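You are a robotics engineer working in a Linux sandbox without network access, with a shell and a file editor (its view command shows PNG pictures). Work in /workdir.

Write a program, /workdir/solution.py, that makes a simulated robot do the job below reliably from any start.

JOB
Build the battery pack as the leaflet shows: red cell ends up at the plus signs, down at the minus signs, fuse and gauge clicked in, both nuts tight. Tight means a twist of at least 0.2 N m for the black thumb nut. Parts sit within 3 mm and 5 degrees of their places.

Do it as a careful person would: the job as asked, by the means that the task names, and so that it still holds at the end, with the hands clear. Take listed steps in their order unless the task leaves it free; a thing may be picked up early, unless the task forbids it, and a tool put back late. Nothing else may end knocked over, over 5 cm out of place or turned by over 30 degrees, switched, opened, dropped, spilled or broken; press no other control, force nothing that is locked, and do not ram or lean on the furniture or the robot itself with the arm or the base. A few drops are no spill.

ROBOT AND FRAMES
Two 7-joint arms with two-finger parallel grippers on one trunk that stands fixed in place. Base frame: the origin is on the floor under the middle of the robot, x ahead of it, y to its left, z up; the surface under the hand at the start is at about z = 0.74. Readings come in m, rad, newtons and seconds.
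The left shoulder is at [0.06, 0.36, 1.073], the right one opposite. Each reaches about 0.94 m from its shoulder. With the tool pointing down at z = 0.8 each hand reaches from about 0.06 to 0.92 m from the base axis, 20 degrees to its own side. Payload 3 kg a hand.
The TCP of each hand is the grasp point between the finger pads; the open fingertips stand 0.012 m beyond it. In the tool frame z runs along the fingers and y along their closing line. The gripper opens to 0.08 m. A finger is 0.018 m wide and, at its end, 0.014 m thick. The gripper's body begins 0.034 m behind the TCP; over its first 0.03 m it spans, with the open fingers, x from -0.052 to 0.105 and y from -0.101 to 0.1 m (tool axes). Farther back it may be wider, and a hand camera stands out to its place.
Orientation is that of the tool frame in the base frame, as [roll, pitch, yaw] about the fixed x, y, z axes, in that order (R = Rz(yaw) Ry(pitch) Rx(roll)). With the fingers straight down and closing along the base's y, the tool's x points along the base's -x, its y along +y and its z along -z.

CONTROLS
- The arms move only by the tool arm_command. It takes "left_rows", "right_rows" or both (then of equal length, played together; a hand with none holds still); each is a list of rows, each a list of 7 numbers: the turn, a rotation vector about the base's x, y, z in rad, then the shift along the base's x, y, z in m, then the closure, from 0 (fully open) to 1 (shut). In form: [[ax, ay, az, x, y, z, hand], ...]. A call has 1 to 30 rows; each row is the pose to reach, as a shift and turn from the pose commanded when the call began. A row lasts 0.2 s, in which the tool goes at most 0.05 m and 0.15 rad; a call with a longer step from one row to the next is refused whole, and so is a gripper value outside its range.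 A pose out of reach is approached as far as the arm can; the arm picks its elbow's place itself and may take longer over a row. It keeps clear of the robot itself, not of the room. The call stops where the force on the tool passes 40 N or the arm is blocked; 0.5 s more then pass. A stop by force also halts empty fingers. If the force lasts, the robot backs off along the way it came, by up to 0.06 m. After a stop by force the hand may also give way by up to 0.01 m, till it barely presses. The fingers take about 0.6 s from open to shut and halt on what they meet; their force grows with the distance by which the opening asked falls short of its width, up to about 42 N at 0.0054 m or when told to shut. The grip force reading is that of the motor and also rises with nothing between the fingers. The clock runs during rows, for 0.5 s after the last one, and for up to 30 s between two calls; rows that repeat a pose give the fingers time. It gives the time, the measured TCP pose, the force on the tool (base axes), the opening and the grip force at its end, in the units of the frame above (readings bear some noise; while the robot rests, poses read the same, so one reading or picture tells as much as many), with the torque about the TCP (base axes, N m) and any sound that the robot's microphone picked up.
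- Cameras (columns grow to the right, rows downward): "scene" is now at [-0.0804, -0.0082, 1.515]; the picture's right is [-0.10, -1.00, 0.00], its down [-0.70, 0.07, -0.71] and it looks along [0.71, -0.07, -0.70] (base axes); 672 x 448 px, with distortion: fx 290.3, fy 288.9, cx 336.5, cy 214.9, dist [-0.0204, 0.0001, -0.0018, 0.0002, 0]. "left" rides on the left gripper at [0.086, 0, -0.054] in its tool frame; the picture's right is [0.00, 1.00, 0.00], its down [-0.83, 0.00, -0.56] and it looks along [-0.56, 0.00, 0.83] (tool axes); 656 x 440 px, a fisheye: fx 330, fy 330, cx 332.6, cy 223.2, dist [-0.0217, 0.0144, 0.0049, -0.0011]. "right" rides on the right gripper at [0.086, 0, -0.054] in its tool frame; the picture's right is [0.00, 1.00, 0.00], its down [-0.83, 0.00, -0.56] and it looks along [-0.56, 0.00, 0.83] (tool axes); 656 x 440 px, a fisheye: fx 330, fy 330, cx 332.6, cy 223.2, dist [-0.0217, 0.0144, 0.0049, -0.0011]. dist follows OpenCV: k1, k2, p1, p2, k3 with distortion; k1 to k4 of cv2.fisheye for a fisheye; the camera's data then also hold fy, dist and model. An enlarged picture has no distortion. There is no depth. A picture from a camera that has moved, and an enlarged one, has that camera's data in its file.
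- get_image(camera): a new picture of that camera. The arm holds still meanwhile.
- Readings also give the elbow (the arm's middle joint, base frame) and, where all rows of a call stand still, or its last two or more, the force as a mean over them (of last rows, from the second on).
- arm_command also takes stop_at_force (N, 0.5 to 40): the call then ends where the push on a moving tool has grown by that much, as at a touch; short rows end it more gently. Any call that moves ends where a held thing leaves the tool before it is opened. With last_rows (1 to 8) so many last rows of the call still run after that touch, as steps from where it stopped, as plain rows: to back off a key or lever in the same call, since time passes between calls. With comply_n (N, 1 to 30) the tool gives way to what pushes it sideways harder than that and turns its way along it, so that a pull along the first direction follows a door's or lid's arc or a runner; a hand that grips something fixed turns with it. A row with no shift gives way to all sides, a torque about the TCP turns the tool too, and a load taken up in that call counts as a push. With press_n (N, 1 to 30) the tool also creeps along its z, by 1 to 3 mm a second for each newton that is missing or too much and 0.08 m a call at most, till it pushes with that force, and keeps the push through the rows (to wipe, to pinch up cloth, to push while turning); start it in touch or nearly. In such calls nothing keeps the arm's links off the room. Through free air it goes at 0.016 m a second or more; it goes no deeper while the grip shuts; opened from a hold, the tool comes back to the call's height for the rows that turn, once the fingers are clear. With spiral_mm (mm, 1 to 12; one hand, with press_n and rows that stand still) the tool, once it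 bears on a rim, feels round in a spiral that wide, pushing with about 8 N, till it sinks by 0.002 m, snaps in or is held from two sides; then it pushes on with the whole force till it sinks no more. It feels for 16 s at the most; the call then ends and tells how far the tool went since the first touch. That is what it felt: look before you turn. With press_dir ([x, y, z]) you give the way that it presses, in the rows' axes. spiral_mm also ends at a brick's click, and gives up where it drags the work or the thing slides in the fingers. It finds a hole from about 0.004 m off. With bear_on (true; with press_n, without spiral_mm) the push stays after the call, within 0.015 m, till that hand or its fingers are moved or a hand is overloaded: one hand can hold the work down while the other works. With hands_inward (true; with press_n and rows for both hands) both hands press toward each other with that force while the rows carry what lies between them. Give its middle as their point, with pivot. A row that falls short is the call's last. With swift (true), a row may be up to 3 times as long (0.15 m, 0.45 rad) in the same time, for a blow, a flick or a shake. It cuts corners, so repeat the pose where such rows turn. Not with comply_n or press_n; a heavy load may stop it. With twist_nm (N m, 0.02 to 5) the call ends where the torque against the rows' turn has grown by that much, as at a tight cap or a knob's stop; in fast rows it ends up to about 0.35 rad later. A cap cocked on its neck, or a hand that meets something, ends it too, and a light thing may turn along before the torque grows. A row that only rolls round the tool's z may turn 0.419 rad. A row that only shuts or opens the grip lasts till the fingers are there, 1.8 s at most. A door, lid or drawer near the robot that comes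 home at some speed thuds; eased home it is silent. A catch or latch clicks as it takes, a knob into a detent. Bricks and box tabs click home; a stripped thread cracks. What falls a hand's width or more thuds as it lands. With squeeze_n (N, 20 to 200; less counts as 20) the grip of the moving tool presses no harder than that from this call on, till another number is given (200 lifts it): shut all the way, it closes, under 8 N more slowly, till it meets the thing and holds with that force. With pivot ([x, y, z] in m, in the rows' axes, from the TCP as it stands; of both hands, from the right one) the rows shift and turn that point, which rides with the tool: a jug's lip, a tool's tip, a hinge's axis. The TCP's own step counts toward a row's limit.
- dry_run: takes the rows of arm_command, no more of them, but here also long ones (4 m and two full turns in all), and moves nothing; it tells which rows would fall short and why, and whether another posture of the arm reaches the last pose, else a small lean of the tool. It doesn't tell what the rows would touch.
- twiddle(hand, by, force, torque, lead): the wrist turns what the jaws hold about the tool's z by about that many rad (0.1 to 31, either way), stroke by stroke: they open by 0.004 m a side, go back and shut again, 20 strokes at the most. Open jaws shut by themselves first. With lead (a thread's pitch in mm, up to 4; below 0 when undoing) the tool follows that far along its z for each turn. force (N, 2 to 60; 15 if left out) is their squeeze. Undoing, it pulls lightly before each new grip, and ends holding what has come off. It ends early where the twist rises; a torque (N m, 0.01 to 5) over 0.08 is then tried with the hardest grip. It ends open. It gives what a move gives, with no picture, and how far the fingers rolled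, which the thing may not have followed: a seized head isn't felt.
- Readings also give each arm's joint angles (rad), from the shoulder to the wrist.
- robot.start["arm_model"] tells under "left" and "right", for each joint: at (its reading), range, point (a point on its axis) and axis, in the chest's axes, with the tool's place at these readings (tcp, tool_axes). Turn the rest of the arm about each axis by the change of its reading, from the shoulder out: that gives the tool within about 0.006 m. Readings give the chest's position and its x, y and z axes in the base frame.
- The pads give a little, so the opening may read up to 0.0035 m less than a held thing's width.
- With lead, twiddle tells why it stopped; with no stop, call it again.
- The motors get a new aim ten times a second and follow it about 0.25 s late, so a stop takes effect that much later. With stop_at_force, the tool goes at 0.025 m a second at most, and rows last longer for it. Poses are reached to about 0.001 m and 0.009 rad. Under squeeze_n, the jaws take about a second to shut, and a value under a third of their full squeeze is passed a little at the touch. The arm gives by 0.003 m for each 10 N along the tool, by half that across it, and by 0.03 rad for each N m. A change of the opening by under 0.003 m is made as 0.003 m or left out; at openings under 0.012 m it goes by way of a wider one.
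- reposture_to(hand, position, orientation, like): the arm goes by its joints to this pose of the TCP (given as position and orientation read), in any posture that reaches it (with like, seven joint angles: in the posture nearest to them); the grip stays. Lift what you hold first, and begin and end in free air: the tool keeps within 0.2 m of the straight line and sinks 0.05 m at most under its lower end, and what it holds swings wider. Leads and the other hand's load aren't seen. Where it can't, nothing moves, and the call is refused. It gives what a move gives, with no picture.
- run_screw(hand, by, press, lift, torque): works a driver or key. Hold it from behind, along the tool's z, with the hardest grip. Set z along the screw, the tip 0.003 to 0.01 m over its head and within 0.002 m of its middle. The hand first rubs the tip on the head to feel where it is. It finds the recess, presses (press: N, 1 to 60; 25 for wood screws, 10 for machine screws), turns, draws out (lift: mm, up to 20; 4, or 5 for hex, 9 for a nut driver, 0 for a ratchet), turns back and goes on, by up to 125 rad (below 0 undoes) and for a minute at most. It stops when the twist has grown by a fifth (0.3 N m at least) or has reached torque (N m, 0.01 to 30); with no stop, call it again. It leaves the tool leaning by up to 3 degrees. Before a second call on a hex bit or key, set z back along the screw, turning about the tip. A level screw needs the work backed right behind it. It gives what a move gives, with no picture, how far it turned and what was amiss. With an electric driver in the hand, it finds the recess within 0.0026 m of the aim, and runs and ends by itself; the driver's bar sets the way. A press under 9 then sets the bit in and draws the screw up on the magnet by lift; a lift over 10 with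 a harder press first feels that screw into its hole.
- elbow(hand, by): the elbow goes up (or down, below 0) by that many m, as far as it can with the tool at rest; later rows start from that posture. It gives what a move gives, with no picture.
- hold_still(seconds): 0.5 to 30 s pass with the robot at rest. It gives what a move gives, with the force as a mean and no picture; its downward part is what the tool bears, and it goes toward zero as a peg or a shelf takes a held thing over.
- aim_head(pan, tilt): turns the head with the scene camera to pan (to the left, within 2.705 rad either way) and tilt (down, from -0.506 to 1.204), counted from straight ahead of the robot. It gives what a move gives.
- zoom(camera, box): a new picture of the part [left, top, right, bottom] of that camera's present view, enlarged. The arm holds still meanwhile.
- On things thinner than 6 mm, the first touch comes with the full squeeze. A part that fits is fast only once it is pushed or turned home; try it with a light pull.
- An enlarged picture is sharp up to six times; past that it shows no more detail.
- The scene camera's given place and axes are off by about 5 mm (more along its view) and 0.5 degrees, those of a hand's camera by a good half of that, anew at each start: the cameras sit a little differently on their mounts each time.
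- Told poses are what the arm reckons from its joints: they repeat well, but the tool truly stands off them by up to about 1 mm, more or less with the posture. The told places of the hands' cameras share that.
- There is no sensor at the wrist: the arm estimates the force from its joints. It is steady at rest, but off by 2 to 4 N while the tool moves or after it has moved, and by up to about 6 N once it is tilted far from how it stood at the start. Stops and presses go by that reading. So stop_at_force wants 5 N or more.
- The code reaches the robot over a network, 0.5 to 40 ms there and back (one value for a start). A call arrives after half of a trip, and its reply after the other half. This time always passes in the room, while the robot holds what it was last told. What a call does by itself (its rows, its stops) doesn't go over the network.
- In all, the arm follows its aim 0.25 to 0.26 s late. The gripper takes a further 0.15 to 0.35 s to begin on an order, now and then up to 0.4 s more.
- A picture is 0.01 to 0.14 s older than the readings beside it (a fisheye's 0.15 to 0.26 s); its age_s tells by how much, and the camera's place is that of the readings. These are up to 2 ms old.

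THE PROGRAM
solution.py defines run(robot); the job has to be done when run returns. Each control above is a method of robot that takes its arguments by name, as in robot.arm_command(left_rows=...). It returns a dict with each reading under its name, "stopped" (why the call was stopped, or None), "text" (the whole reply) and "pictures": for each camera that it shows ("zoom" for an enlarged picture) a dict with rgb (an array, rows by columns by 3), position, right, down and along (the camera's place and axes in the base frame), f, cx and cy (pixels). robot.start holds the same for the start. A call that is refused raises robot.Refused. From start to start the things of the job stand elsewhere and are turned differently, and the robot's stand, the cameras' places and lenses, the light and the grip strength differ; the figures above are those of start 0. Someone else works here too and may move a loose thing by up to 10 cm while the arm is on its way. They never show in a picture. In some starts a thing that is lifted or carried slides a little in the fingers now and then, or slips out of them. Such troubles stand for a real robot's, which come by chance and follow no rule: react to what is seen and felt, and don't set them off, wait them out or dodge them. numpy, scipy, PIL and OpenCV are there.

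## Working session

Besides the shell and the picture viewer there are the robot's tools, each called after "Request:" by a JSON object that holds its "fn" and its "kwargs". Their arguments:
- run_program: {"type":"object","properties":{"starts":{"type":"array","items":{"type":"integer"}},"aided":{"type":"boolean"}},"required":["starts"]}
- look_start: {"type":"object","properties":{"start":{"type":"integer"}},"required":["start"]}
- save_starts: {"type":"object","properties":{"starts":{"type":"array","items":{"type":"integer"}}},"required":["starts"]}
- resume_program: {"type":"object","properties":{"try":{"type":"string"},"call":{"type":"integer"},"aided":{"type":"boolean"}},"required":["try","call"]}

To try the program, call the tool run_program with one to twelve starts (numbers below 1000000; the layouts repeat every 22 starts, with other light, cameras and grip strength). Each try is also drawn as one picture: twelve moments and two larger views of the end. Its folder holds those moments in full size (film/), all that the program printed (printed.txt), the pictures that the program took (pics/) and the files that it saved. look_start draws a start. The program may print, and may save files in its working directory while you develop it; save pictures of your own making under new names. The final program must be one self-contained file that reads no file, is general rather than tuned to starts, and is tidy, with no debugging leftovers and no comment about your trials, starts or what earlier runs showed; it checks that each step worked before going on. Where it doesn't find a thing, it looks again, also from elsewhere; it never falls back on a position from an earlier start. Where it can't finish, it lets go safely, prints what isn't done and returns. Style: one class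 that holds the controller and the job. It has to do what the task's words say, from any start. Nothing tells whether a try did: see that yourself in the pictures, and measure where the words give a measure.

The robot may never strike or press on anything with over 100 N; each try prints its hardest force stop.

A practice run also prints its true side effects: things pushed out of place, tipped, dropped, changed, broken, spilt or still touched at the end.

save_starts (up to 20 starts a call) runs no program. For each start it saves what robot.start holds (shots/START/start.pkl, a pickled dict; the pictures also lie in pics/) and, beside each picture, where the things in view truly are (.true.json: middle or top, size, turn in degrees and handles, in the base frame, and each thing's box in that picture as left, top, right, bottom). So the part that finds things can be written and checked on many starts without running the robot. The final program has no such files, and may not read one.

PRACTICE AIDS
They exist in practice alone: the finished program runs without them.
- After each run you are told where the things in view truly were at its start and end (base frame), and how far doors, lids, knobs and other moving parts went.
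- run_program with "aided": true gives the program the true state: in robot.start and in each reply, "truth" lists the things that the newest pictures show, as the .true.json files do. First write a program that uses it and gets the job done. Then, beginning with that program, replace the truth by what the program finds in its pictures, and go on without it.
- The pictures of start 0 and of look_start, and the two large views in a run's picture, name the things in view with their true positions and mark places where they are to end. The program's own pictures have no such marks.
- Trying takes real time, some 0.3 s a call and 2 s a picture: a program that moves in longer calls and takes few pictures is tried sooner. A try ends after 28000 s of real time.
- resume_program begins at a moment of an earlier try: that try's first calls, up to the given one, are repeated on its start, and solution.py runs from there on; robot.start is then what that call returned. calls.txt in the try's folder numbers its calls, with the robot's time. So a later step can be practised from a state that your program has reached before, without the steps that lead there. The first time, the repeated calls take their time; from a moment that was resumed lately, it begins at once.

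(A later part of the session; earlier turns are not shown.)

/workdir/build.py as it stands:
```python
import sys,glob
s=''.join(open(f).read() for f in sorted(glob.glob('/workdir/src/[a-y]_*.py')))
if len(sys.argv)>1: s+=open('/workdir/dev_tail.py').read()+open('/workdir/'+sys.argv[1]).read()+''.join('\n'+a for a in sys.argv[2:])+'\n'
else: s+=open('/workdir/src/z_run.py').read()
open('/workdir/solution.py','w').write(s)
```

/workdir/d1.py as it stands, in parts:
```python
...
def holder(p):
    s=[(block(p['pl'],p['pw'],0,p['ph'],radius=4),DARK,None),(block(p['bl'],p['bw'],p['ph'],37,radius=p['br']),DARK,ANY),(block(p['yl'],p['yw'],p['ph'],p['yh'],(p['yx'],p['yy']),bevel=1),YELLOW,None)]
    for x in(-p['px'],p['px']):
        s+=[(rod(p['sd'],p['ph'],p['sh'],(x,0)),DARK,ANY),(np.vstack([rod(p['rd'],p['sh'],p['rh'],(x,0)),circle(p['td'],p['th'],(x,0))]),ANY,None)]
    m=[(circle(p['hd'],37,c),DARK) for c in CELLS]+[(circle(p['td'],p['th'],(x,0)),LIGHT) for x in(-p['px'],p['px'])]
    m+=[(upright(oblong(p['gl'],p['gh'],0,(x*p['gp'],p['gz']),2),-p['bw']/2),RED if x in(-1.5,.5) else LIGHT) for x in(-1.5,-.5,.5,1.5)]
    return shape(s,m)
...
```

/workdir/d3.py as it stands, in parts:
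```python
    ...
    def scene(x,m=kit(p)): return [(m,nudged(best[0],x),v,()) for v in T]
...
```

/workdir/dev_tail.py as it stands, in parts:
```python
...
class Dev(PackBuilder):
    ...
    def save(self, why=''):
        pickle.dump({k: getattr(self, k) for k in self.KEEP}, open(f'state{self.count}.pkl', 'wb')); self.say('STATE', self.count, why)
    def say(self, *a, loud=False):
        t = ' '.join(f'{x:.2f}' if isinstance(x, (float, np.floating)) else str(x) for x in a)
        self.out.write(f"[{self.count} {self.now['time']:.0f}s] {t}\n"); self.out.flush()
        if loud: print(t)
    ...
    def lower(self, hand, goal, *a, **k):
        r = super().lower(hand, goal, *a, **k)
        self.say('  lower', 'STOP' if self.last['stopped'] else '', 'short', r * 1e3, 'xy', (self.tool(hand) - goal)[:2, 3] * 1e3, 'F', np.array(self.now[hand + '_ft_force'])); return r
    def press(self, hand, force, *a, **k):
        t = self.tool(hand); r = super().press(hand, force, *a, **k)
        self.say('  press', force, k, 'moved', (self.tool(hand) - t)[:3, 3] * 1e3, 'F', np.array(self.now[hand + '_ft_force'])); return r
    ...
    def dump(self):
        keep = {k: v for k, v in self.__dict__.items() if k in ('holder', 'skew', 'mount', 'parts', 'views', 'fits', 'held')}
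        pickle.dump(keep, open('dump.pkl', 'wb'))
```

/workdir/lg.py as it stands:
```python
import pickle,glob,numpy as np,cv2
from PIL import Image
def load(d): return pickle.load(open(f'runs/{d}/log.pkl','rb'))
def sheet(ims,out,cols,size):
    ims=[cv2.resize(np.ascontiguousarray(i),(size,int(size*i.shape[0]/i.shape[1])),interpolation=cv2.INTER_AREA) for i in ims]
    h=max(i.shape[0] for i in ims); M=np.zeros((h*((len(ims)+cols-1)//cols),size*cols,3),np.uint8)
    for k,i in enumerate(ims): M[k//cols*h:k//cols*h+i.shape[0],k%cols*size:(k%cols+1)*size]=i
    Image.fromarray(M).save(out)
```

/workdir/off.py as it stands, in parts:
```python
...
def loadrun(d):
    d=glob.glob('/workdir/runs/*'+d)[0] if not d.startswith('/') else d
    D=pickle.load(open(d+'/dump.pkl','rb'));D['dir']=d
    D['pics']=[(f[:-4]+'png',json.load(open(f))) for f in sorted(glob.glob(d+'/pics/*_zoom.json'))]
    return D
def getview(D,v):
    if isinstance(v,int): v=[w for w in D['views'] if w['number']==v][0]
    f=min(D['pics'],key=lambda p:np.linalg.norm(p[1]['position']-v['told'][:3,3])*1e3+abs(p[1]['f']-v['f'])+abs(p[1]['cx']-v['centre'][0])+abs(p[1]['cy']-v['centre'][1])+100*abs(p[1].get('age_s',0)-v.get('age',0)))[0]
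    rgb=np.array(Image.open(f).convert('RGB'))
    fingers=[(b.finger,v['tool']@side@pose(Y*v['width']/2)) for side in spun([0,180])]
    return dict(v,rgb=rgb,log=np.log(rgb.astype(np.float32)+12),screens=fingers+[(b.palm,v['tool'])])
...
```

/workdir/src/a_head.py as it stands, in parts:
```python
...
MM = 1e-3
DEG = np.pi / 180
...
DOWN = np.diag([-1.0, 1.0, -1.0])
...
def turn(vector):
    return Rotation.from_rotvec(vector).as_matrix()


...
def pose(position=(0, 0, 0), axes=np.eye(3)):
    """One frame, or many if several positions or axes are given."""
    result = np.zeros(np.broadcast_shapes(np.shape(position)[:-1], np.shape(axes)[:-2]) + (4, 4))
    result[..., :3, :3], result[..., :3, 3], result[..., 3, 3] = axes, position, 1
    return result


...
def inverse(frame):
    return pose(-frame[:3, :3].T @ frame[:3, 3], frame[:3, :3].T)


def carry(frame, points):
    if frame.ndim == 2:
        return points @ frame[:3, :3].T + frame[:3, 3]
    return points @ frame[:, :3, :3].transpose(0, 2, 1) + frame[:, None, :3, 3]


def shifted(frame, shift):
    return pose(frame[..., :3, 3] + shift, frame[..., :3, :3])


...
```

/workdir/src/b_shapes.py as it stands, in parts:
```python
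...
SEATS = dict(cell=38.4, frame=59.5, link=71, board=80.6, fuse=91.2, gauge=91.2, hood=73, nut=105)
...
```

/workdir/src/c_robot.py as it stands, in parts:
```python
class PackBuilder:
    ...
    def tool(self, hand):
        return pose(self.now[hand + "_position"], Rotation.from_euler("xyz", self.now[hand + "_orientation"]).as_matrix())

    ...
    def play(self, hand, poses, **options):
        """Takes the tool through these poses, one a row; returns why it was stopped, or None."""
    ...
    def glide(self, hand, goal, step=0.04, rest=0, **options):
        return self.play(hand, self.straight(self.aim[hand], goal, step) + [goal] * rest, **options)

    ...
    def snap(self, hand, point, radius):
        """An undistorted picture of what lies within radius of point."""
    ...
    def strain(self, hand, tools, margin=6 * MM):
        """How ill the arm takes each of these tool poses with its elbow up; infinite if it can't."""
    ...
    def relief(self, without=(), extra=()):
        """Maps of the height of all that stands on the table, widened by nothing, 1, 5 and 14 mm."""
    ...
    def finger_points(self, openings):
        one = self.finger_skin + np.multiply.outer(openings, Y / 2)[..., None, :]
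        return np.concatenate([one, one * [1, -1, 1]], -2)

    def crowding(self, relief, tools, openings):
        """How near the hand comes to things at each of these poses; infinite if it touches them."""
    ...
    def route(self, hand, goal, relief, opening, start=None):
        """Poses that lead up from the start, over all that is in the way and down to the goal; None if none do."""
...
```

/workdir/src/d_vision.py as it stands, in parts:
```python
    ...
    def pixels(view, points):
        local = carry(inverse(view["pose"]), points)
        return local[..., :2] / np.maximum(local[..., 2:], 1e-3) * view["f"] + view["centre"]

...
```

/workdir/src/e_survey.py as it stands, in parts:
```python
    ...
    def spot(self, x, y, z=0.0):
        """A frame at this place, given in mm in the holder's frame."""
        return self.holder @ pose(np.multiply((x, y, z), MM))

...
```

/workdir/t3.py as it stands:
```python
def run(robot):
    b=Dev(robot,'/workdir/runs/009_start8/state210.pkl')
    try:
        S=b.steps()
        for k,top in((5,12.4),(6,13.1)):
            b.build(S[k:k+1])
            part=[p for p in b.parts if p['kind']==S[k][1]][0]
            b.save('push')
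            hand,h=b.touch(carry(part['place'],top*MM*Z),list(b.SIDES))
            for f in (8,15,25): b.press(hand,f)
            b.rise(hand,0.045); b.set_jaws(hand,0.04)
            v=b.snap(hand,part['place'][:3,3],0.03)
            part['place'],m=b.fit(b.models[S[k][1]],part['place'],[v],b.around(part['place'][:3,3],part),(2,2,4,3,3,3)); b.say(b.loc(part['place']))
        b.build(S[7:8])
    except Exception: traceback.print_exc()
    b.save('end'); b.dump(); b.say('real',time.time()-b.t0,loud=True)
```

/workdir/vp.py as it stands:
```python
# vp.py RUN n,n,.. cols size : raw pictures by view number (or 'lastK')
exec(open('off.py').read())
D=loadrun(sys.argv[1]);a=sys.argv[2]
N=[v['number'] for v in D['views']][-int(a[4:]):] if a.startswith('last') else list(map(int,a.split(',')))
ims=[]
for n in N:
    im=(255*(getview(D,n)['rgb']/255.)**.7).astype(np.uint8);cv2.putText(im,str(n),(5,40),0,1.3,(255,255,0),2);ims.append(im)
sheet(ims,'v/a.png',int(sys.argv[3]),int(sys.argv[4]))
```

```bash
cd /workdir && cat runs/011_start8/log.txt | cut -c1-200; ls runs/011_start8; tail -5 runs/011_start8/calls.txt | cut -c1-300; cat off.py
```

```text
[227 436s]     fit fuse v 227 0.42 moved [ 0.8  1.1 -0. ] [-0.   0.   0.2]
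[229 439s]   lower  short 0.34 xy [-0.4  0.1] F [ 1.  -2.3  0.5]
[230 441s]   lower  short 1.24 xy [ 0.4 -0.1] F [ 0.6 -1.5  3.9]
[232 442s]   jaws 0.00 -> 18.00
[234 449s]     fit fuse v 234 0.68 moved [ 0.9 -0.2  0.5] [ 0.9  2.6 -0.1]
[234 449s]     fit board v 234 0.72 moved [1.  0.2 0. ] [-0.   0.  -0.1]
[235 450s] STATE 235 over
[239 457s] peck 0 [ 0.4 -0.   1. ] stop F [ 1.  -2.7  2.1]
[243 460s] peck -0.40 [ 0.1 -0.6  1. ] stop F [ 0.  -1.5  3.2]
[246 464s] peck 0.40 [-0.6  0.4  1.2] stop F [-0.5 -2.7  2.2]
[249 467s] peck -0.80 [ 0.5 -1.   0.8] stop F [-0.5 -2.   2.4]
[252 470s] peck 0.80 [-0.3  0.8  1.2] stop F [ 0.4 -1.1  1. ]
[255 474s] peck -1.20 [ 0.6 -1.2  0.5] stop F [-0.4 -2.6  2.4]
[258 477s] peck 1.20 [-0.3  0.8  1.2] stop F [ 0.1 -1.3  1. ]
[261 481s] peck -1.60 [ 1.  -1.2 -0.4] stop F [ 0.2 -1.6  3. ]
[264 484s] peck 1.60 [-0.9  1.4  1.3] stop F [-0.1  0.1  1.9]
[265 484s] STATE 265 in
[265 484s] STATE 265 end
[265 484s] real 83.94
calls.txt
dump.pkl
film
film.png
log.txt
pics
printed.txt
solution.py
state235.pkl
state265.pkl
261 480.7 s arm_command
262 481.4 s arm_command
263 482.4 s arm_command
264 483.5 s arm_command
265 484.2 s arm_command
import pickle,json,glob,time,sys
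from PIL import Image
from lg import sheet
exec(''.join(open(f).read() for f in sorted(glob.glob('/workdir/src/[a-y]_*.py'))))
np.set_printoptions(precision=2,suppress=True,linewidth=170)
class R0: start=pickle.load(open('/workdir/shots/0/start.pkl','rb'))
b=PackBuilder(R0)
def loadrun(d):
    d=glob.glob('/workdir/runs/*'+d)[0] if not d.startswith('/') else d
    D=pickle.load(open(d+'/dump.pkl','rb'));D['dir']=d
    D['pics']=[(f[:-4]+'png',json.load(open(f))) for f in sorted(glob.glob(d+'/pics/*_zoom.json'))]
    return D
def getview(D,v):
    if isinstance(v,int): v=[w for w in D['views'] if w['number']==v][0]
    f=min(D['pics'],key=lambda p:np.linalg.norm(p[1]['position']-v['told'][:3,3])*1e3+abs(p[1]['f']-v['f'])+abs(p[1]['cx']-v['centre'][0])+abs(p[1]['cy']-v['centre'][1])+100*abs(p[1].get('age_s',0)-v.get('age',0)))[0]
    rgb=np.array(Image.open(f).convert('RGB'))
    fingers=[(b.finger,v['tool']@side@pose(Y*v['width']/2)) for side in spun([0,180])]
    return dict(v,rgb=rgb,log=np.log(rgb.astype(np.float32)+12),screens=fingers+[(b.palm,v['tool'])])
def overlay(view,items,s=1,crop=True,text=''):
    im=cv2.resize((255*(view['rgb']/255.)**.75).astype(np.uint8),None,fx=s,fy=s,interpolation=cv2.INTER_CUBIC);U=[]
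    for m,p,*o in items:
        l=b.outline(b.models[m] if isinstance(m,str) else m,p,view,*o)
        if len(l['point'])==0: continue
        b.seek_edges(view,l,2.5);U.append(l['pixel'])
        for u,f in zip(l['pixel'],l['found']):
            cv2.circle(im,tuple(np.round(((u+.5)*s-.5)*16).astype(int)),14,(0,255,0) if abs(f).min()<1.2 else (255,0,255),-1,cv2.LINE_AA,4)
    if crop and U:
        U=np.vstack(U)*s;c=(U.min(0)+U.max(0))/2;h=(U.max(0)-U.min(0)).max()/2+25
        im=cv2.getRectSubPix(im,(int(2*h),int(2*h)),tuple(map(float,c)))
    if text: cv2.putText(im,text,(4,int(im.shape[0]*.06)),0,im.shape[0]/600,(255,255,0),1+im.shape[0]//500)
    return im
def show(p): return f"{p[:3,3]*1e3} {turn_of(p)/DEG}"

def recal(D):
    """redo the calibration offline; returns the survey views"""
    b.holder=D['holder'];b.skew={h:pose() for h in b.SIDES};b.leaflet=(b.models['foam'],pose());out=[]
    for hand in('right','left'):
        it=iter([v for v in D['views'][1:] if v['hand']==hand and 'tag' not in v][:4])
        def lf(*a):
            v=getview(D,next(it));v['pose']=v['told'];return v
        b.look_from=lf;b.calibrate(hand);out.append(f"{hand} {show(b.holder)} skew {show(b.skew[hand])}")
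    V=[getview(D,v) for v in D['views'] if 'tag' in v]
    for v in V: v['pose']=v['told']@b.skew[v['hand']]
    return V,out
```

```bash
cd /workdir && python vp.py 011_start8 last4 2 650
```

```text
(no output)
```

View /workdir/v/a.png

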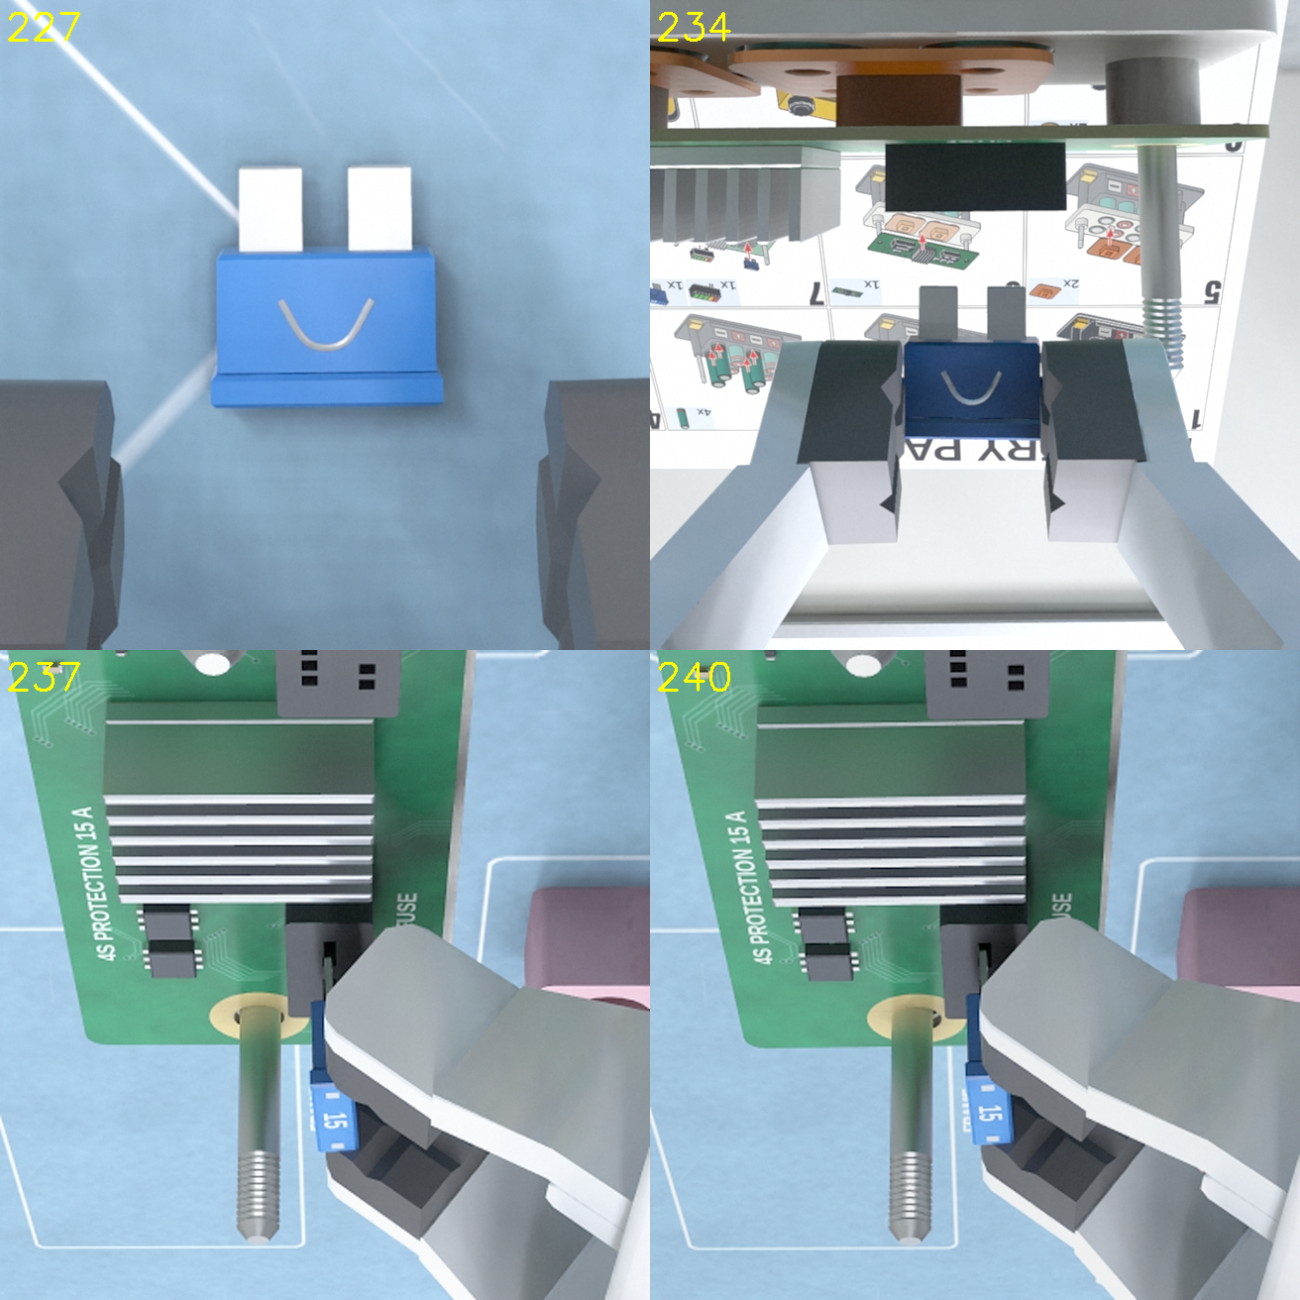

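```bash
cd /workdir && cat > t5.py <<'EOF'
def run(robot):
    b=Dev(robot,'/workdir/runs/011_start8/state235.pkl')
    try:
        b.count=237; b.aim['right']=b.tool('right')
        hand='left';grip=b.held[hand][1];tool=shifted(b.aim[hand],-9*MM*Z);true=tool@inverse(grip)
        def side(): b.snap('right',true[:3,3]+3*MM*Z,0.02)
        def tip(): return (inverse(b.holder)@np.append(carry(b.tool(hand)@inverse(grip),-6.9*MM*Z)-true[:3,3],0))[:3]*1e3
        for dy in (0,-.8,-1.6):
            t=shifted(tool,dy*MM*b.holder[:3,1])
            b.glide(hand,shifted(t,10*MM*Z),rest=2)
            side()
            for z in (2,1,0,-1,-2,-3):
                b.play(hand,[shifted(t,(6.9+z)*MM*Z)]*3)
                b.say('dy',dy,'z',z,tip(),'F',np.array(b.now[hand+'_ft_force']),'T',np.array(b.now[hand+'_ft_torque'])*10)
            side()
            if tip()[2]<-2: break
            b.glide(hand,shifted(t,10*MM*Z),1*MM)
        b.save('in')
    except Exception: traceback.print_exc()
    b.dump()
EOF
python build.py t5.py; sed -n 230,240p runs/011_start8/calls.txt
```

```text
230 440.7 s arm_command
231 441.4 s arm_command
232 442.3 s arm_command
233 449.1 s arm_command
234 449.1 s zoom
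235 450.5 s arm_command
236 454.2 s arm_command
237 454.2 s zoom
238 455.1 s arm_command
239 456.9 s arm_command
240 456.9 s zoom
```

Request:
{"fn": "resume_program", "kwargs": {"try": "011_start8", "call": 237}}

```text
start 8: the program ran to its end; ended at 485 s after 30 calls; force stops 0; side effects: pack fuse is still touched; picture: runs/012_start8/film.png
truly, at the start (base frame, m): pack cell middle [0.488, 0.271, 0.78], turned 107.0 degrees; pack cell middle [0.55, 0.231, 0.78], turned -90.0 degrees; pack cell middle [0.55, 0.177, 0.78], turned -90.0 degrees; pack cell middle [0.566, 0.097, 0.78], turned 4.0 degrees; pack cell middle [0.612, 0.285, 0.78], turned -90.0 degrees; pack cell middle [0.612, 0.231, 0.78], turned -90.0 degrees; pack cell middle [0.637, 0.164, 0.78], turned 173.0 degrees; pack cell middle [0.612, 0.123, 0.78], turned -90.0 degrees; cell frame middle [0.708, 0.204, 0.758], turned -90.0 degrees; link plate middle [0.585, 0.033, 0.753], turned -42.0 degrees; link plate middle [0.756, 0.071, 0.753], turned -91.0 degrees; protection board middle [0.532, -0.405, 0.758], turned 68.0 degrees; pack hood middle [0.728, -0.285, 0.764], turned -90.0 degrees; pack fuse middle [0.65, -0.25, 0.751], turned 49.0 degrees; gauge module middle [0.702, -0.393, 0.754], turned 70.0 degrees; black thumb nut middle [0.627, -0.329, 0.756], turned 28.0 degrees
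truly, at the end (base frame, m): pack cell middle [0.664, -0.014, 0.786], turned 92.0 degrees; pack cell middle [0.664, -0.038, 0.786], turned -105.0 degrees; pack cell middle [0.663, -0.086, 0.786], turned -60.0 degrees; pack cell middle [0.663, -0.062, 0.786], turned 159.0 degrees; cell frame middle [0.676, -0.05, 0.818], turned 90.0 degrees; link plate middle [0.676, -0.026, 0.824], turned 90.0 degrees; link plate middle [0.676, -0.074, 0.824], turned -90.0 degrees; protection board middle [0.675, -0.049, 0.836], turned -90.0 degrees; pack hood middle [0.728, -0.285, 0.764], turned -90.0 degrees; pack fuse middle [0.663, -0.016, 0.852], turned 92.0 degrees; gauge module middle [0.702, -0.393, 0.754], turned 70.0 degrees; black thumb nut middle [0.627, -0.329, 0.756], turned 28.0 degrees; black thumb nut middle [0.727, -0.444, 0.749], turned -111.0 degrees; cell cradle middle [0.675, -0.05, 0.806], turned -90.0 degrees; pack kit board middle [0.65, -0.05, 0.755], turned -90.0 degrees; battery pack leaflet middle [0.958, -0.09, 0.873], turned -89.0 degrees
```

```bash
cd /workdir && cat runs/012_start8/log.txt | cut -c1-200; python vp.py 012_start8 last6 3 500
```

```text
[240 458s] dy 0 z 2 [0.2 0.2 2.2] F [-0.3 -1.6  0. ] T [-0.1 -1.   2.6]
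[241 459s] dy 0 z 1 [ 0.4 -0.   1.2] F [ 0.5 -0.6  0.4] T [-2.2 -1.1  1.7]
[242 460s] dy 0 z 0 [ 0.5 -0.3  0.9] F [-0.2 -1.   2.9] T [-2.5 -1.   1. ]
[243 461s] dy 0 z -1 [ 0.2 -0.4  0.6] F [-1.3 -0.9  5.4] T [-2.2 -1.2  1. ]
[244 462s] dy 0 z -2 [ 0.2 -0.4  0.5] F [-1.1 -1.   5.3] T [-2.2 -1.2  1. ]
[245 463s] dy 0 z -3 [ 0.4 -1.1 -0.4] F [-1.  -1.7  6.7] T [-1.8 -0.6  0.6]
[250 468s] dy -0.80 z 2 [-0.1 -1.2  2.1] F [ 0.3 -2.6  0.1] T [-0.5 -1.1  2.3]
[251 469s] dy -0.80 z 1 [ 0.1 -0.9  1.1] F [ 0.5 -3.1  1. ] T [-0.1 -1.   3.1]
[252 470s] dy -0.80 z 0 [ 0.4 -1.4  0.6] F [-0.5 -2.8  2.8] T [-0.4 -1.2  2.5]
[253 471s] dy -0.80 z -1 [ 0.5 -1.1  0.1] F [-1.9 -2.1  5. ] T [ 0.6 -1.   3. ]
[254 472s] dy -0.80 z -2 [ 0.4 -1.9 -0.5] F [-1.5 -1.8  5.2] T [ 0.2 -1.3  3.1]
[255 473s] dy -0.80 z -3 [ 0.6 -1.4 -0.8] F [-1.3 -1.7  4.9] T [ 1.2 -1.8  2.8]
[260 477s] dy -1.60 z 2 [ 0.3 -1.3  1.7] F [-0.3 -2.1  2.1] T [-2.3  0.8  2.3]
[261 478s] dy -1.60 z 1 [ 0.4 -1.2  1. ] F [-0.1 -1.7  2.2] T [-1.3  0.1  2.3]
[262 480s] dy -1.60 z 0 [ 0.  -2.   0.5] F [-0.1 -2.3  2.5] T [-0.2  1.3  2. ]
[263 481s] dy -1.60 z -1 [ 0.2 -1.9  0.3] F [-0.7 -1.7  3.2] T [-2.3 -0.2  2. ]
[264 482s] dy -1.60 z -2 [ 0.3 -2.3 -0.9] F [-1.4 -1.7  5.2] T [-1.4  0.2  2.1]
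[265 483s] dy -1.60 z -3 [ 0.6 -2.1 -1.3] F [-1.4 -1.8  5.4] T [-1.   0.   2.9]
[267 485s] STATE 267 in
```

View /workdir/v/a.png

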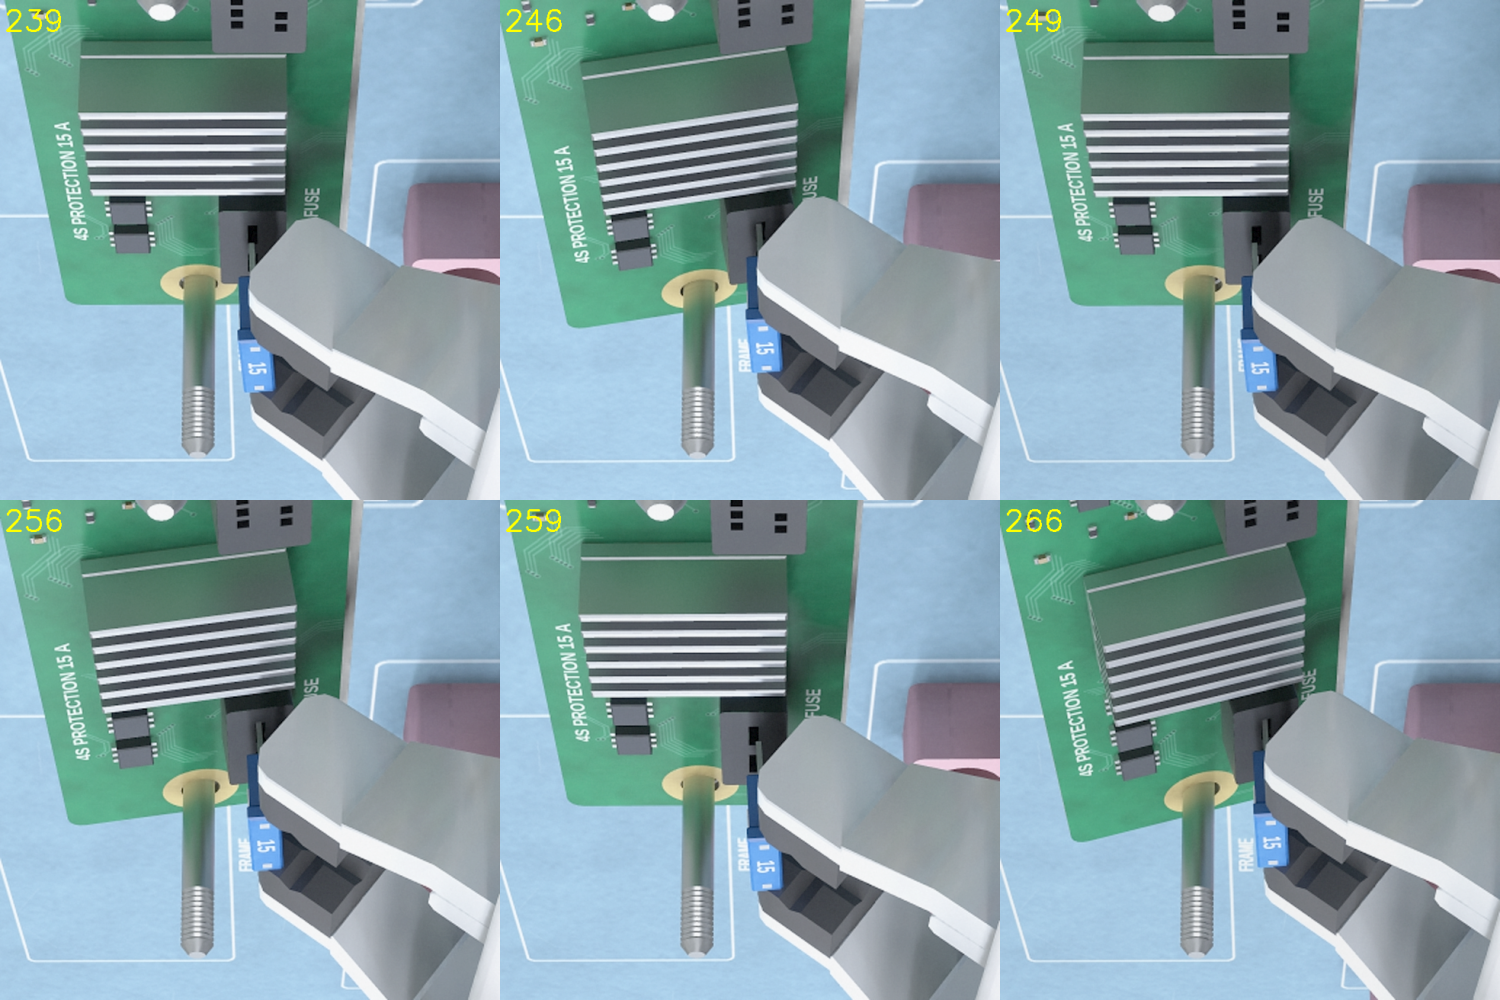

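```bash
cd /workdir && ls shots/0 shots/0/pics; python -c "
import json,glob
f=glob.glob('shots/0/**/*scene.true.json',recursive=True)[0]
print(json.dumps(json.load(open(f)))[:2500])"; cat runs/012_start8/printed.txt; ls runs/012_start8 runs/012_start8/film
```

```text
shots/0:
pics
start.pkl

shots/0/pics:
000_left.json
000_left.png
000_left.true.json
000_right.json
000_right.png
000_right.true.json
000_scene.json
000_scene.png
000_scene.true.json
{"time_s": 0.0, "things": [{"name": "pack cell", "centre": [0.616, 0.32, 0.78], "size": [0.018, 0.018, 0.065], "yaw": -173.0, "tilt": 0, "foot_top_z": [0.748, 0.813], "box": [218, 222, 229, 238]}, {"name": "pack cell", "centre": [0.65, 0.281, 0.78], "size": [0.018, 0.018, 0.065], "yaw": -90.0, "tilt": 180, "foot_top_z": [0.748, 0.813], "box": [231, 214, 240, 226]}, {"name": "pack cell", "centre": [0.65, 0.227, 0.78], "size": [0.018, 0.018, 0.065], "yaw": -90.0, "tilt": 180, "foot_top_z": [0.748, 0.813], "box": [247, 213, 255, 226]}, {"name": "pack cell", "centre": [0.627, 0.103, 0.78], "size": [0.018, 0.018, 0.065], "yaw": -4.0, "tilt": 0, "foot_top_z": [0.748, 0.813], "box": [283, 215, 291, 231]}, {"name": "pack cell", "centre": [0.712, 0.335, 0.78], "size": [0.018, 0.018, 0.065], "yaw": -90.0, "tilt": 180, "foot_top_z": [0.748, 0.813], "box": [219, 203, 228, 215]}, {"name": "pack cell", "centre": [0.754, 0.292, 0.78], "size": [0.018, 0.018, 0.065], "yaw": -77.0, "tilt": 0, "foot_top_z": [0.748, 0.813], "box": [233, 195, 242, 210]}, {"name": "pack cell", "centre": [0.737, 0.218, 0.78], "size": [0.018, 0.018, 0.065], "yaw": 151.0, "tilt": 0, "foot_top_z": [0.748, 0.813], "box": [253, 196, 261, 212]}, {"name": "pack cell", "centre": [0.712, 0.173, 0.78], "size": [0.018, 0.018, 0.065], "yaw": -90.0, "tilt": 180, "foot_top_z": [0.748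, 0.813], "box": [264, 200, 271, 212]}, {"name": "cell frame", "centre": [0.836, 0.216, 0.758], "size": [0.144, 0.054, 0.021], "yaw": 178.0, "tilt": 0, "foot_top_z": [0.748, 0.769], "box": [252, 179, 270, 206]}, {"name": "link plate", "centre": [0.704, -0.047, 0.753], "size": [0.043, 0.043, 0.01], "yaw": 2.0, "tilt": 0, "foot_top_z": [0.748, 0.757], "box": [322, 207, 335, 216]}, {"name": "link plate", "centre": [0.882, 0.102, 0.753], "size": [0.043, 0.043, 0.01], "yaw": -54.0, "tilt": 0, "foot_top_z": [0.748, 0.757], "box": [283, 180, 296, 189]}, {"name": "protection board", "centre": [0.607, -0.315, 0.759], "size": [0.14, 0.05, 0.015], "yaw": 58.0, "tilt": 9, "foot_top_z": [0.742, 0.775], "box": [384, 211, 425, 236]}, {"name": "pack hood", "centre": [0.853, -0.362, 0.764], "size": [0.148, 0.058, 0.032], "yaw": -92.0, "tilt": 0, "foot_top_z": [0.748, 0.78], "box": [381, 171, 420, 186]}, {"name": "pack fuse", "centre": [0.705, -0.201, 0.751], "size": [0.019, 0.005, 0.019], "yaw": -122.0, "tilt": 90, "foot_top_z": [0.748, 0.753]}, {"name": "gauge module", "centre": [0.705, -0.426, 0.746], "size": [0.028, 0.013, 0.02], "yaw": 9.0, "t
runs/012_start8:
calls.txt
dump.pkl
film
film.png
log.txt
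pics
printed.txt
solution.py
state267.pkl

runs/012_start8/film:
00_426s.png
01_426s.png
02_449s.png
03_449s.png
04_449s.png
05_449s.png
06_473s.png
07_473s.png
08_473s.png
09_473s.png
10_485s.png
11_485s.png
```

```bash
cd /workdir && cat > s1.py <<'EOF'
exec(open('off.py').read())
D=loadrun('009_start8');H=D['holder'];ims=[]
for at in ((168,-37,10),(235,-37,10)):
    p=carry(H,np.array(at)*MM);c=[]
    for v in D['views']:
        loc=carry(inverse(v['pose']),p)
        if loc[2]>0.02:
            px=b.pixels(v,p)
            if (px>40).all() and (px<610).all(): c.append((-v['f']/loc[2],v['number'],px))
    for s,n,px in sorted(c,key=lambda t:t[0])[:3]:
        v=getview(D,n);h=int(-s*0.03)
        im=cv2.resize(cv2.getRectSubPix(v['rgb'],(2*h,2*h),tuple(map(float,px))),(500,500),interpolation=cv2.INTER_CUBIC);cv2.putText(im,f'{n} {-s/1000:.1f}',(5,40),0,1,(255,255,0),2);ims.append(im)
sheet(ims,'v/a.png',3,500)
EOF
python s1.py
```

```text
(no output)
```

View /workdir/v/a.png

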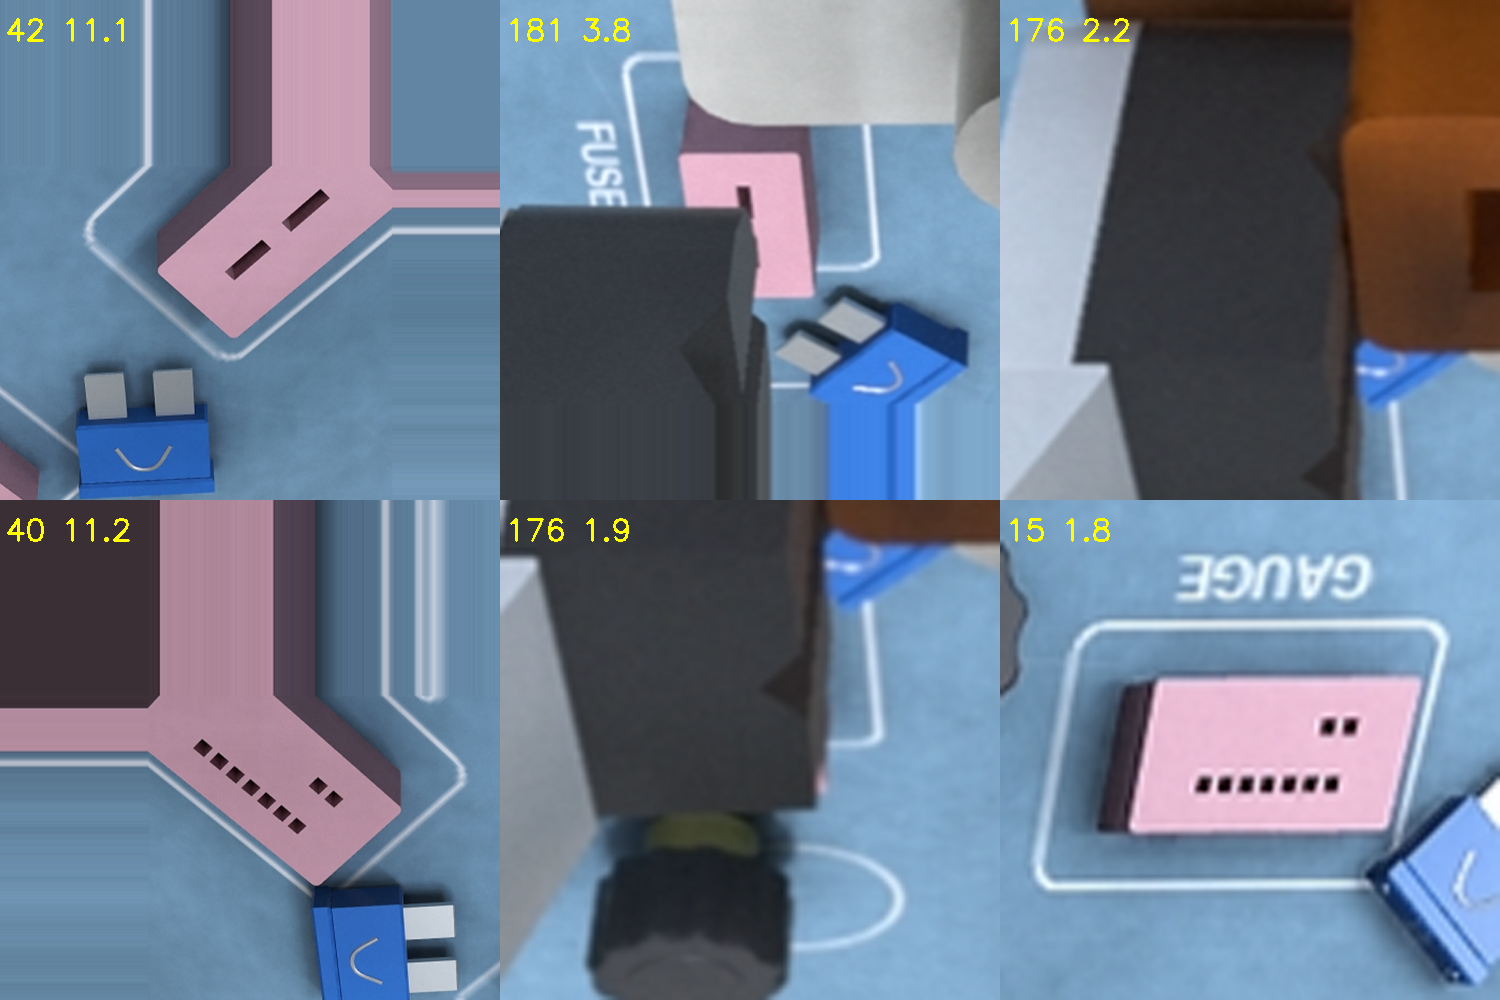

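```bash
cd /workdir && cat > t6.py <<'EOF'
from scipy.spatial import cKDTree
def run(robot):
    b=Dev(robot,'/workdir/runs/011_start8/state235.pkl')
    try:
        b.count=237; b.aim['right']=b.tool('right')
        hand='left';grip=b.held[hand][1];tool=shifted(b.aim[hand],-9*MM*Z);true=tool@inverse(grip)
        body=lambda o:np.vstack([b.finger_points(o),b.palm_skin])
        tree=cKDTree(carry(np.array([tool,shifted(tool,0.02*Z)]),body(0.026)).reshape(-1,3))
        yaw,pitch=(g.ravel() for g in np.meshgrid(np.arange(-180,180,15)*DEG,np.arange(-52,53,4)*DEG))
        T=pose(axes=turn(np.outer(yaw,Z))@turn(np.outer(pitch,Y))@DOWN)
        tips=carry(T,np.array([[-6.5,0,12],[6.5,0,12],[-9,0,9.5],[9,0,9.5]])*MM)
        T=shifted(T,-tips[np.arange(len(T)),tips[...,2].argmin(1)])
        T=np.concatenate([shifted(T,b.spot(x,y,SEATS['board']+z)[:3,3]) for x,y,z in ((6,4,14.6),(22,12,1.6),(34,11,1.6))])
        cost=b.strain('right',T)+b.crowding(b.relief([b.held[hand][0]]),shifted(T,2*MM*Z),np.zeros(len(T)))
        ok=np.flatnonzero(np.isfinite(cost))
        d=np.array([tree.query(carry(T[k],body(0.0)))[0].min() for k in ok])
        c=cost[ok]+(0.03/np.maximum(d,1e-4))**2;k=ok[c.argmin()]
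        b.say('brace',k//len(yaw),yaw[k%len(yaw)]/DEG,pitch[k%len(yaw)]/DEG,'gap',d[c.argmin()]*1e3,cost[k])
        g=T[k];pre=shifted(g,0.02*Z-0.04*b.holder[:3,0]*-1)
        b.closure['right']=1.0
        b.play('right',b.route('right',pre,b.relief([b.held[hand][0]]),0.0)+[pre]*2)
        b.glide('right',shifted(g,0.008*Z),0.015)
        b.lower('right',shifted(g,-4*MM*Z),1.5*MM,5)
        b.press('right',12,bear_on=True)
        def look(): b.snap(hand,true[:3,3]+3*MM*Z,0.025)
        look();b.save('braced')
        def tip(): return (inverse(b.holder)@np.append(carry(b.tool(hand)@inverse(grip),-6.9*MM*Z)-true[:3,3],0))[:3]*1e3
        for dy in (0,-.6,.6,-1.2,1.2,-1.8):
            t=shifted(tool,dy*MM*b.holder[:3,1])
            b.glide(hand,shifted(t,10*MM*Z),rest=1)
            for z in (2,0,-1,-2,-3):
                b.play(hand,[shifted(t,(6.9+z)*MM*Z)]*3)
                b.say('dy',dy,'z',z,tip(),'F',np.array(b.now[hand+'_ft_force']),'R',np.array(b.now['right_ft_force']))
            look()
            if tip()[2]<-2: break
            b.glide(hand,shifted(t,10*MM*Z),1*MM)
        b.save('in')
    except Exception: traceback.print_exc()
    b.dump()
EOF
python build.py t6.py
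```

```text
(no output)
```

Request:
{"fn": "resume_program", "kwargs": {"try": "011_start8", "call": 237}}

```text
start 8: the program ran to its end; ended at 517 s after 53 calls; force stops 0; side effects: pack board is still touched; pack fuse is still touched; picture: runs/013_start8/film.png
truly, at the start (base frame, m): pack cell middle [0.488, 0.271, 0.78], turned 107.0 degrees; pack cell middle [0.55, 0.231, 0.78], turned -90.0 degrees; pack cell middle [0.55, 0.177, 0.78], turned -90.0 degrees; pack cell middle [0.566, 0.097, 0.78], turned 4.0 degrees; pack cell middle [0.612, 0.285, 0.78], turned -90.0 degrees; pack cell middle [0.612, 0.231, 0.78], turned -90.0 degrees; pack cell middle [0.637, 0.164, 0.78], turned 173.0 degrees; pack cell middle [0.612, 0.123, 0.78], turned -90.0 degrees; cell frame middle [0.708, 0.204, 0.758], turned -90.0 degrees; link plate middle [0.585, 0.033, 0.753], turned -42.0 degrees; link plate middle [0.756, 0.071, 0.753], turned -91.0 degrees; protection board middle [0.532, -0.405, 0.758], turned 68.0 degrees; pack hood middle [0.728, -0.285, 0.764], turned -90.0 degrees; pack fuse middle [0.65, -0.25, 0.751], turned 49.0 degrees; gauge module middle [0.702, -0.393, 0.754], turned 70.0 degrees; black thumb nut middle [0.627, -0.329, 0.756], turned 28.0 degrees
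truly, at the end (base frame, m): pack cell middle [0.663, -0.013, 0.786], turned 92.0 degrees; pack cell middle [0.687, -0.085, 0.786], turned -104.0 degrees; pack cell middle [0.664, -0.037, 0.786], turned -105.0 degrees; pack cell middle [0.687, -0.061, 0.786], turned -11.0 degrees; pack cell middle [0.663, -0.086, 0.786], turned -59.0 degrees; pack cell middle [0.663, -0.062, 0.786], turned 159.0 degrees; pack cell middle [0.687, -0.037, 0.786], turned -105.0 degrees; cell frame middle [0.676, -0.049, 0.818], turned 90.0 degrees; link plate middle [0.676, -0.025, 0.824], turned 90.0 degrees; link plate middle [0.676, -0.074, 0.824], turned -90.0 degrees; protection board middle [0.677, -0.049, 0.837], turned -90.0 degrees; pack hood middle [0.728, -0.285, 0.764], turned -90.0 degrees; pack fuse middle [0.663, -0.016, 0.852], turned 91.0 degrees; black thumb nut middle [0.627, -0.329, 0.756], turned 28.0 degrees; cell cradle middle [0.675, -0.049, 0.806], turned -90.0 degrees; pack kit board middle [0.65, -0.05, 0.755], turned -90.0 degrees
```

```bash
cd /workdir && cat runs/013_start8/log.txt runs/013_start8/printed.txt | cut -c1-200; python vp.py 013_start8 last7 4 400
```

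```text
[237 454s] brace 2 -30.00 44.00 gap 31.68 1.17
[240 465s]   lower STOP short 6.32 xy [0.2 0.2] F [2.5 1.8 1.7]
[241 466s]   press 12 {'bear_on': True} moved [ 0.3  0.1 -0.5] F [-1.3  0.3 11. ]
[242 466s] STATE 242 braced
[244 468s] dy 0 z 2 [ 0.  -0.   2.5] F [ 0.4 -1.9  2.1] R [ 1.8  1.  12.6]
[245 469s] dy 0 z 0 [ 0.1 -0.3  1.5] F [-0.4 -2.1  5.4] R [ 1.9  0.9 12.6]
[246 470s] dy 0 z -1 [ 0.3 -0.4  0.9] F [-0.1 -1.7  5.1] R [ 2.   1.1 12.5]
[247 472s] dy 0 z -2 [ 0.5 -0.1  0.2] F [-1.3 -1.1  6.5] R [ 2.4  1.3 12.4]
[248 473s] dy 0 z -3 [ 0.5 -0.2  0.2] F [-0.5 -1.5  7.7] R [ 2.4  1.2 12.4]
[252 477s] dy -0.60 z 2 [ 0.2 -0.3  2.4] F [ 0.9 -2.   0.4] R [ 2.   1.4 12. ]
[253 478s] dy -0.60 z 0 [ 0.1 -0.5  1.4] F [ 0.3 -1.7  2.8] R [ 2.2  1.4 12.2]
[254 479s] dy -0.60 z -1 [ 0.2 -0.7  0.6] F [ 0.2 -1.6  3.6] R [ 2.2  1.5 12.2]
[255 480s] dy -0.60 z -2 [ 0.3 -0.8 -0.2] F [ 0.6 -2.   3.8] R [ 2.2  1.5 12.2]
[256 481s] dy -0.60 z -3 [ 0.2 -0.9 -0.5] F [ 0.  -1.7  6.7] R [ 2.4  1.5 12.5]
[260 485s] dy 0.60 z 2 [0.5 0.3 2.5] F [ 0.4 -1.4  2.4] R [ 3.   1.6 11.7]
[261 486s] dy 0.60 z 0 [0.4 0.3 1.3] F [ 0.6 -3.6  4.2] R [ 3.   2.2 11.7]
[262 487s] dy 0.60 z -1 [0.2 0.1 0.4] F [ 0.3 -2.8  5.6] R [ 3.   2.  11.9]
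[263 488s] dy 0.60 z -2 [0.2 0.3 0.2] F [-1.2 -2.5  6.8] R [ 3.4  2.1 11.7]
[264 490s] dy 0.60 z -3 [ 0.2  0.2 -0.3] F [-0.6 -2.7  8.4] R [ 2.9  1.9 11.8]
[268 494s] dy -1.20 z 2 [ 0.6 -1.2  2.5] F [-0.2 -1.5  1.5] R [ 1.8  1.6 11.2]
[269 495s] dy -1.20 z 0 [ 0.4 -1.5  1.5] F [-0.5 -1.2  3.8] R [ 1.8  1.6 11.5]
[270 496s] dy -1.20 z -1 [ 0.6 -1.2  1.1] F [-1.8 -1.1  4.9] R [ 2.   1.5 11.6]
[271 497s] dy -1.20 z -2 [ 0.7 -1.5  0.6] F [-0.7 -1.1  7.4] R [ 1.7  1.3 11.9]
[272 498s] dy -1.20 z -3 [ 0.7 -1.3  0.6] F [-2.1 -0.6  8.3] R [ 2.2  1.5 11.6]
[276 502s] dy 1.20 z 2 [-0.2  0.9  2.5] F [-0.3 -1.8  2.1] R [ 2.2  1.6 11.3]
[277 503s] dy 1.20 z 0 [0.  0.7 1.7] F [-0.8 -1.2  4.8] R [ 2.2  1.6 11.4]
[278 504s] dy 1.20 z -1 [0.7 1.1 1. ] F [-3.2 -0.3  6.5] R [ 2.5  1.7 11. ]
[279 505s] dy 1.20 z -2 [0.5 0.6 0.4] F [-0.9 -0.8  7.2] R [ 2.5  1.5 11.3]
[280 506s] dy 1.20 z -3 [0.4 0.6 0.3] F [-2.5 -1.3  8.5] R [ 2.8  1.7 11.3]
[284 510s] dy -1.80 z 2 [ 0.3 -1.9  2.4] F [-0.3 -1.6  1.5] R [ 2.7  1.8 11. ]
[285 512s] dy -1.80 z 0 [ 0.4 -2.2  1.5] F [-0.6 -1.3  4.1] R [ 1.   1.2 11.7]
[286 513s] dy -1.80 z -1 [ 0.4 -2.4  1. ] F [-0.8 -0.9  5.4] R [ 1.2  1.2 12. ]
[287 514s] dy -1.80 z -2 [ 0.6 -2.   0.7] F [-2.8 -0.3  8.4] R [ 1.5  1.2 11.7]
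[288 515s] dy -1.80 z -3 [ 0.6 -1.9  0.6] F [-2.8 -0.3  8.3] R [ 1.6  1.2 11.9]
[290 517s] STATE 290 in
```

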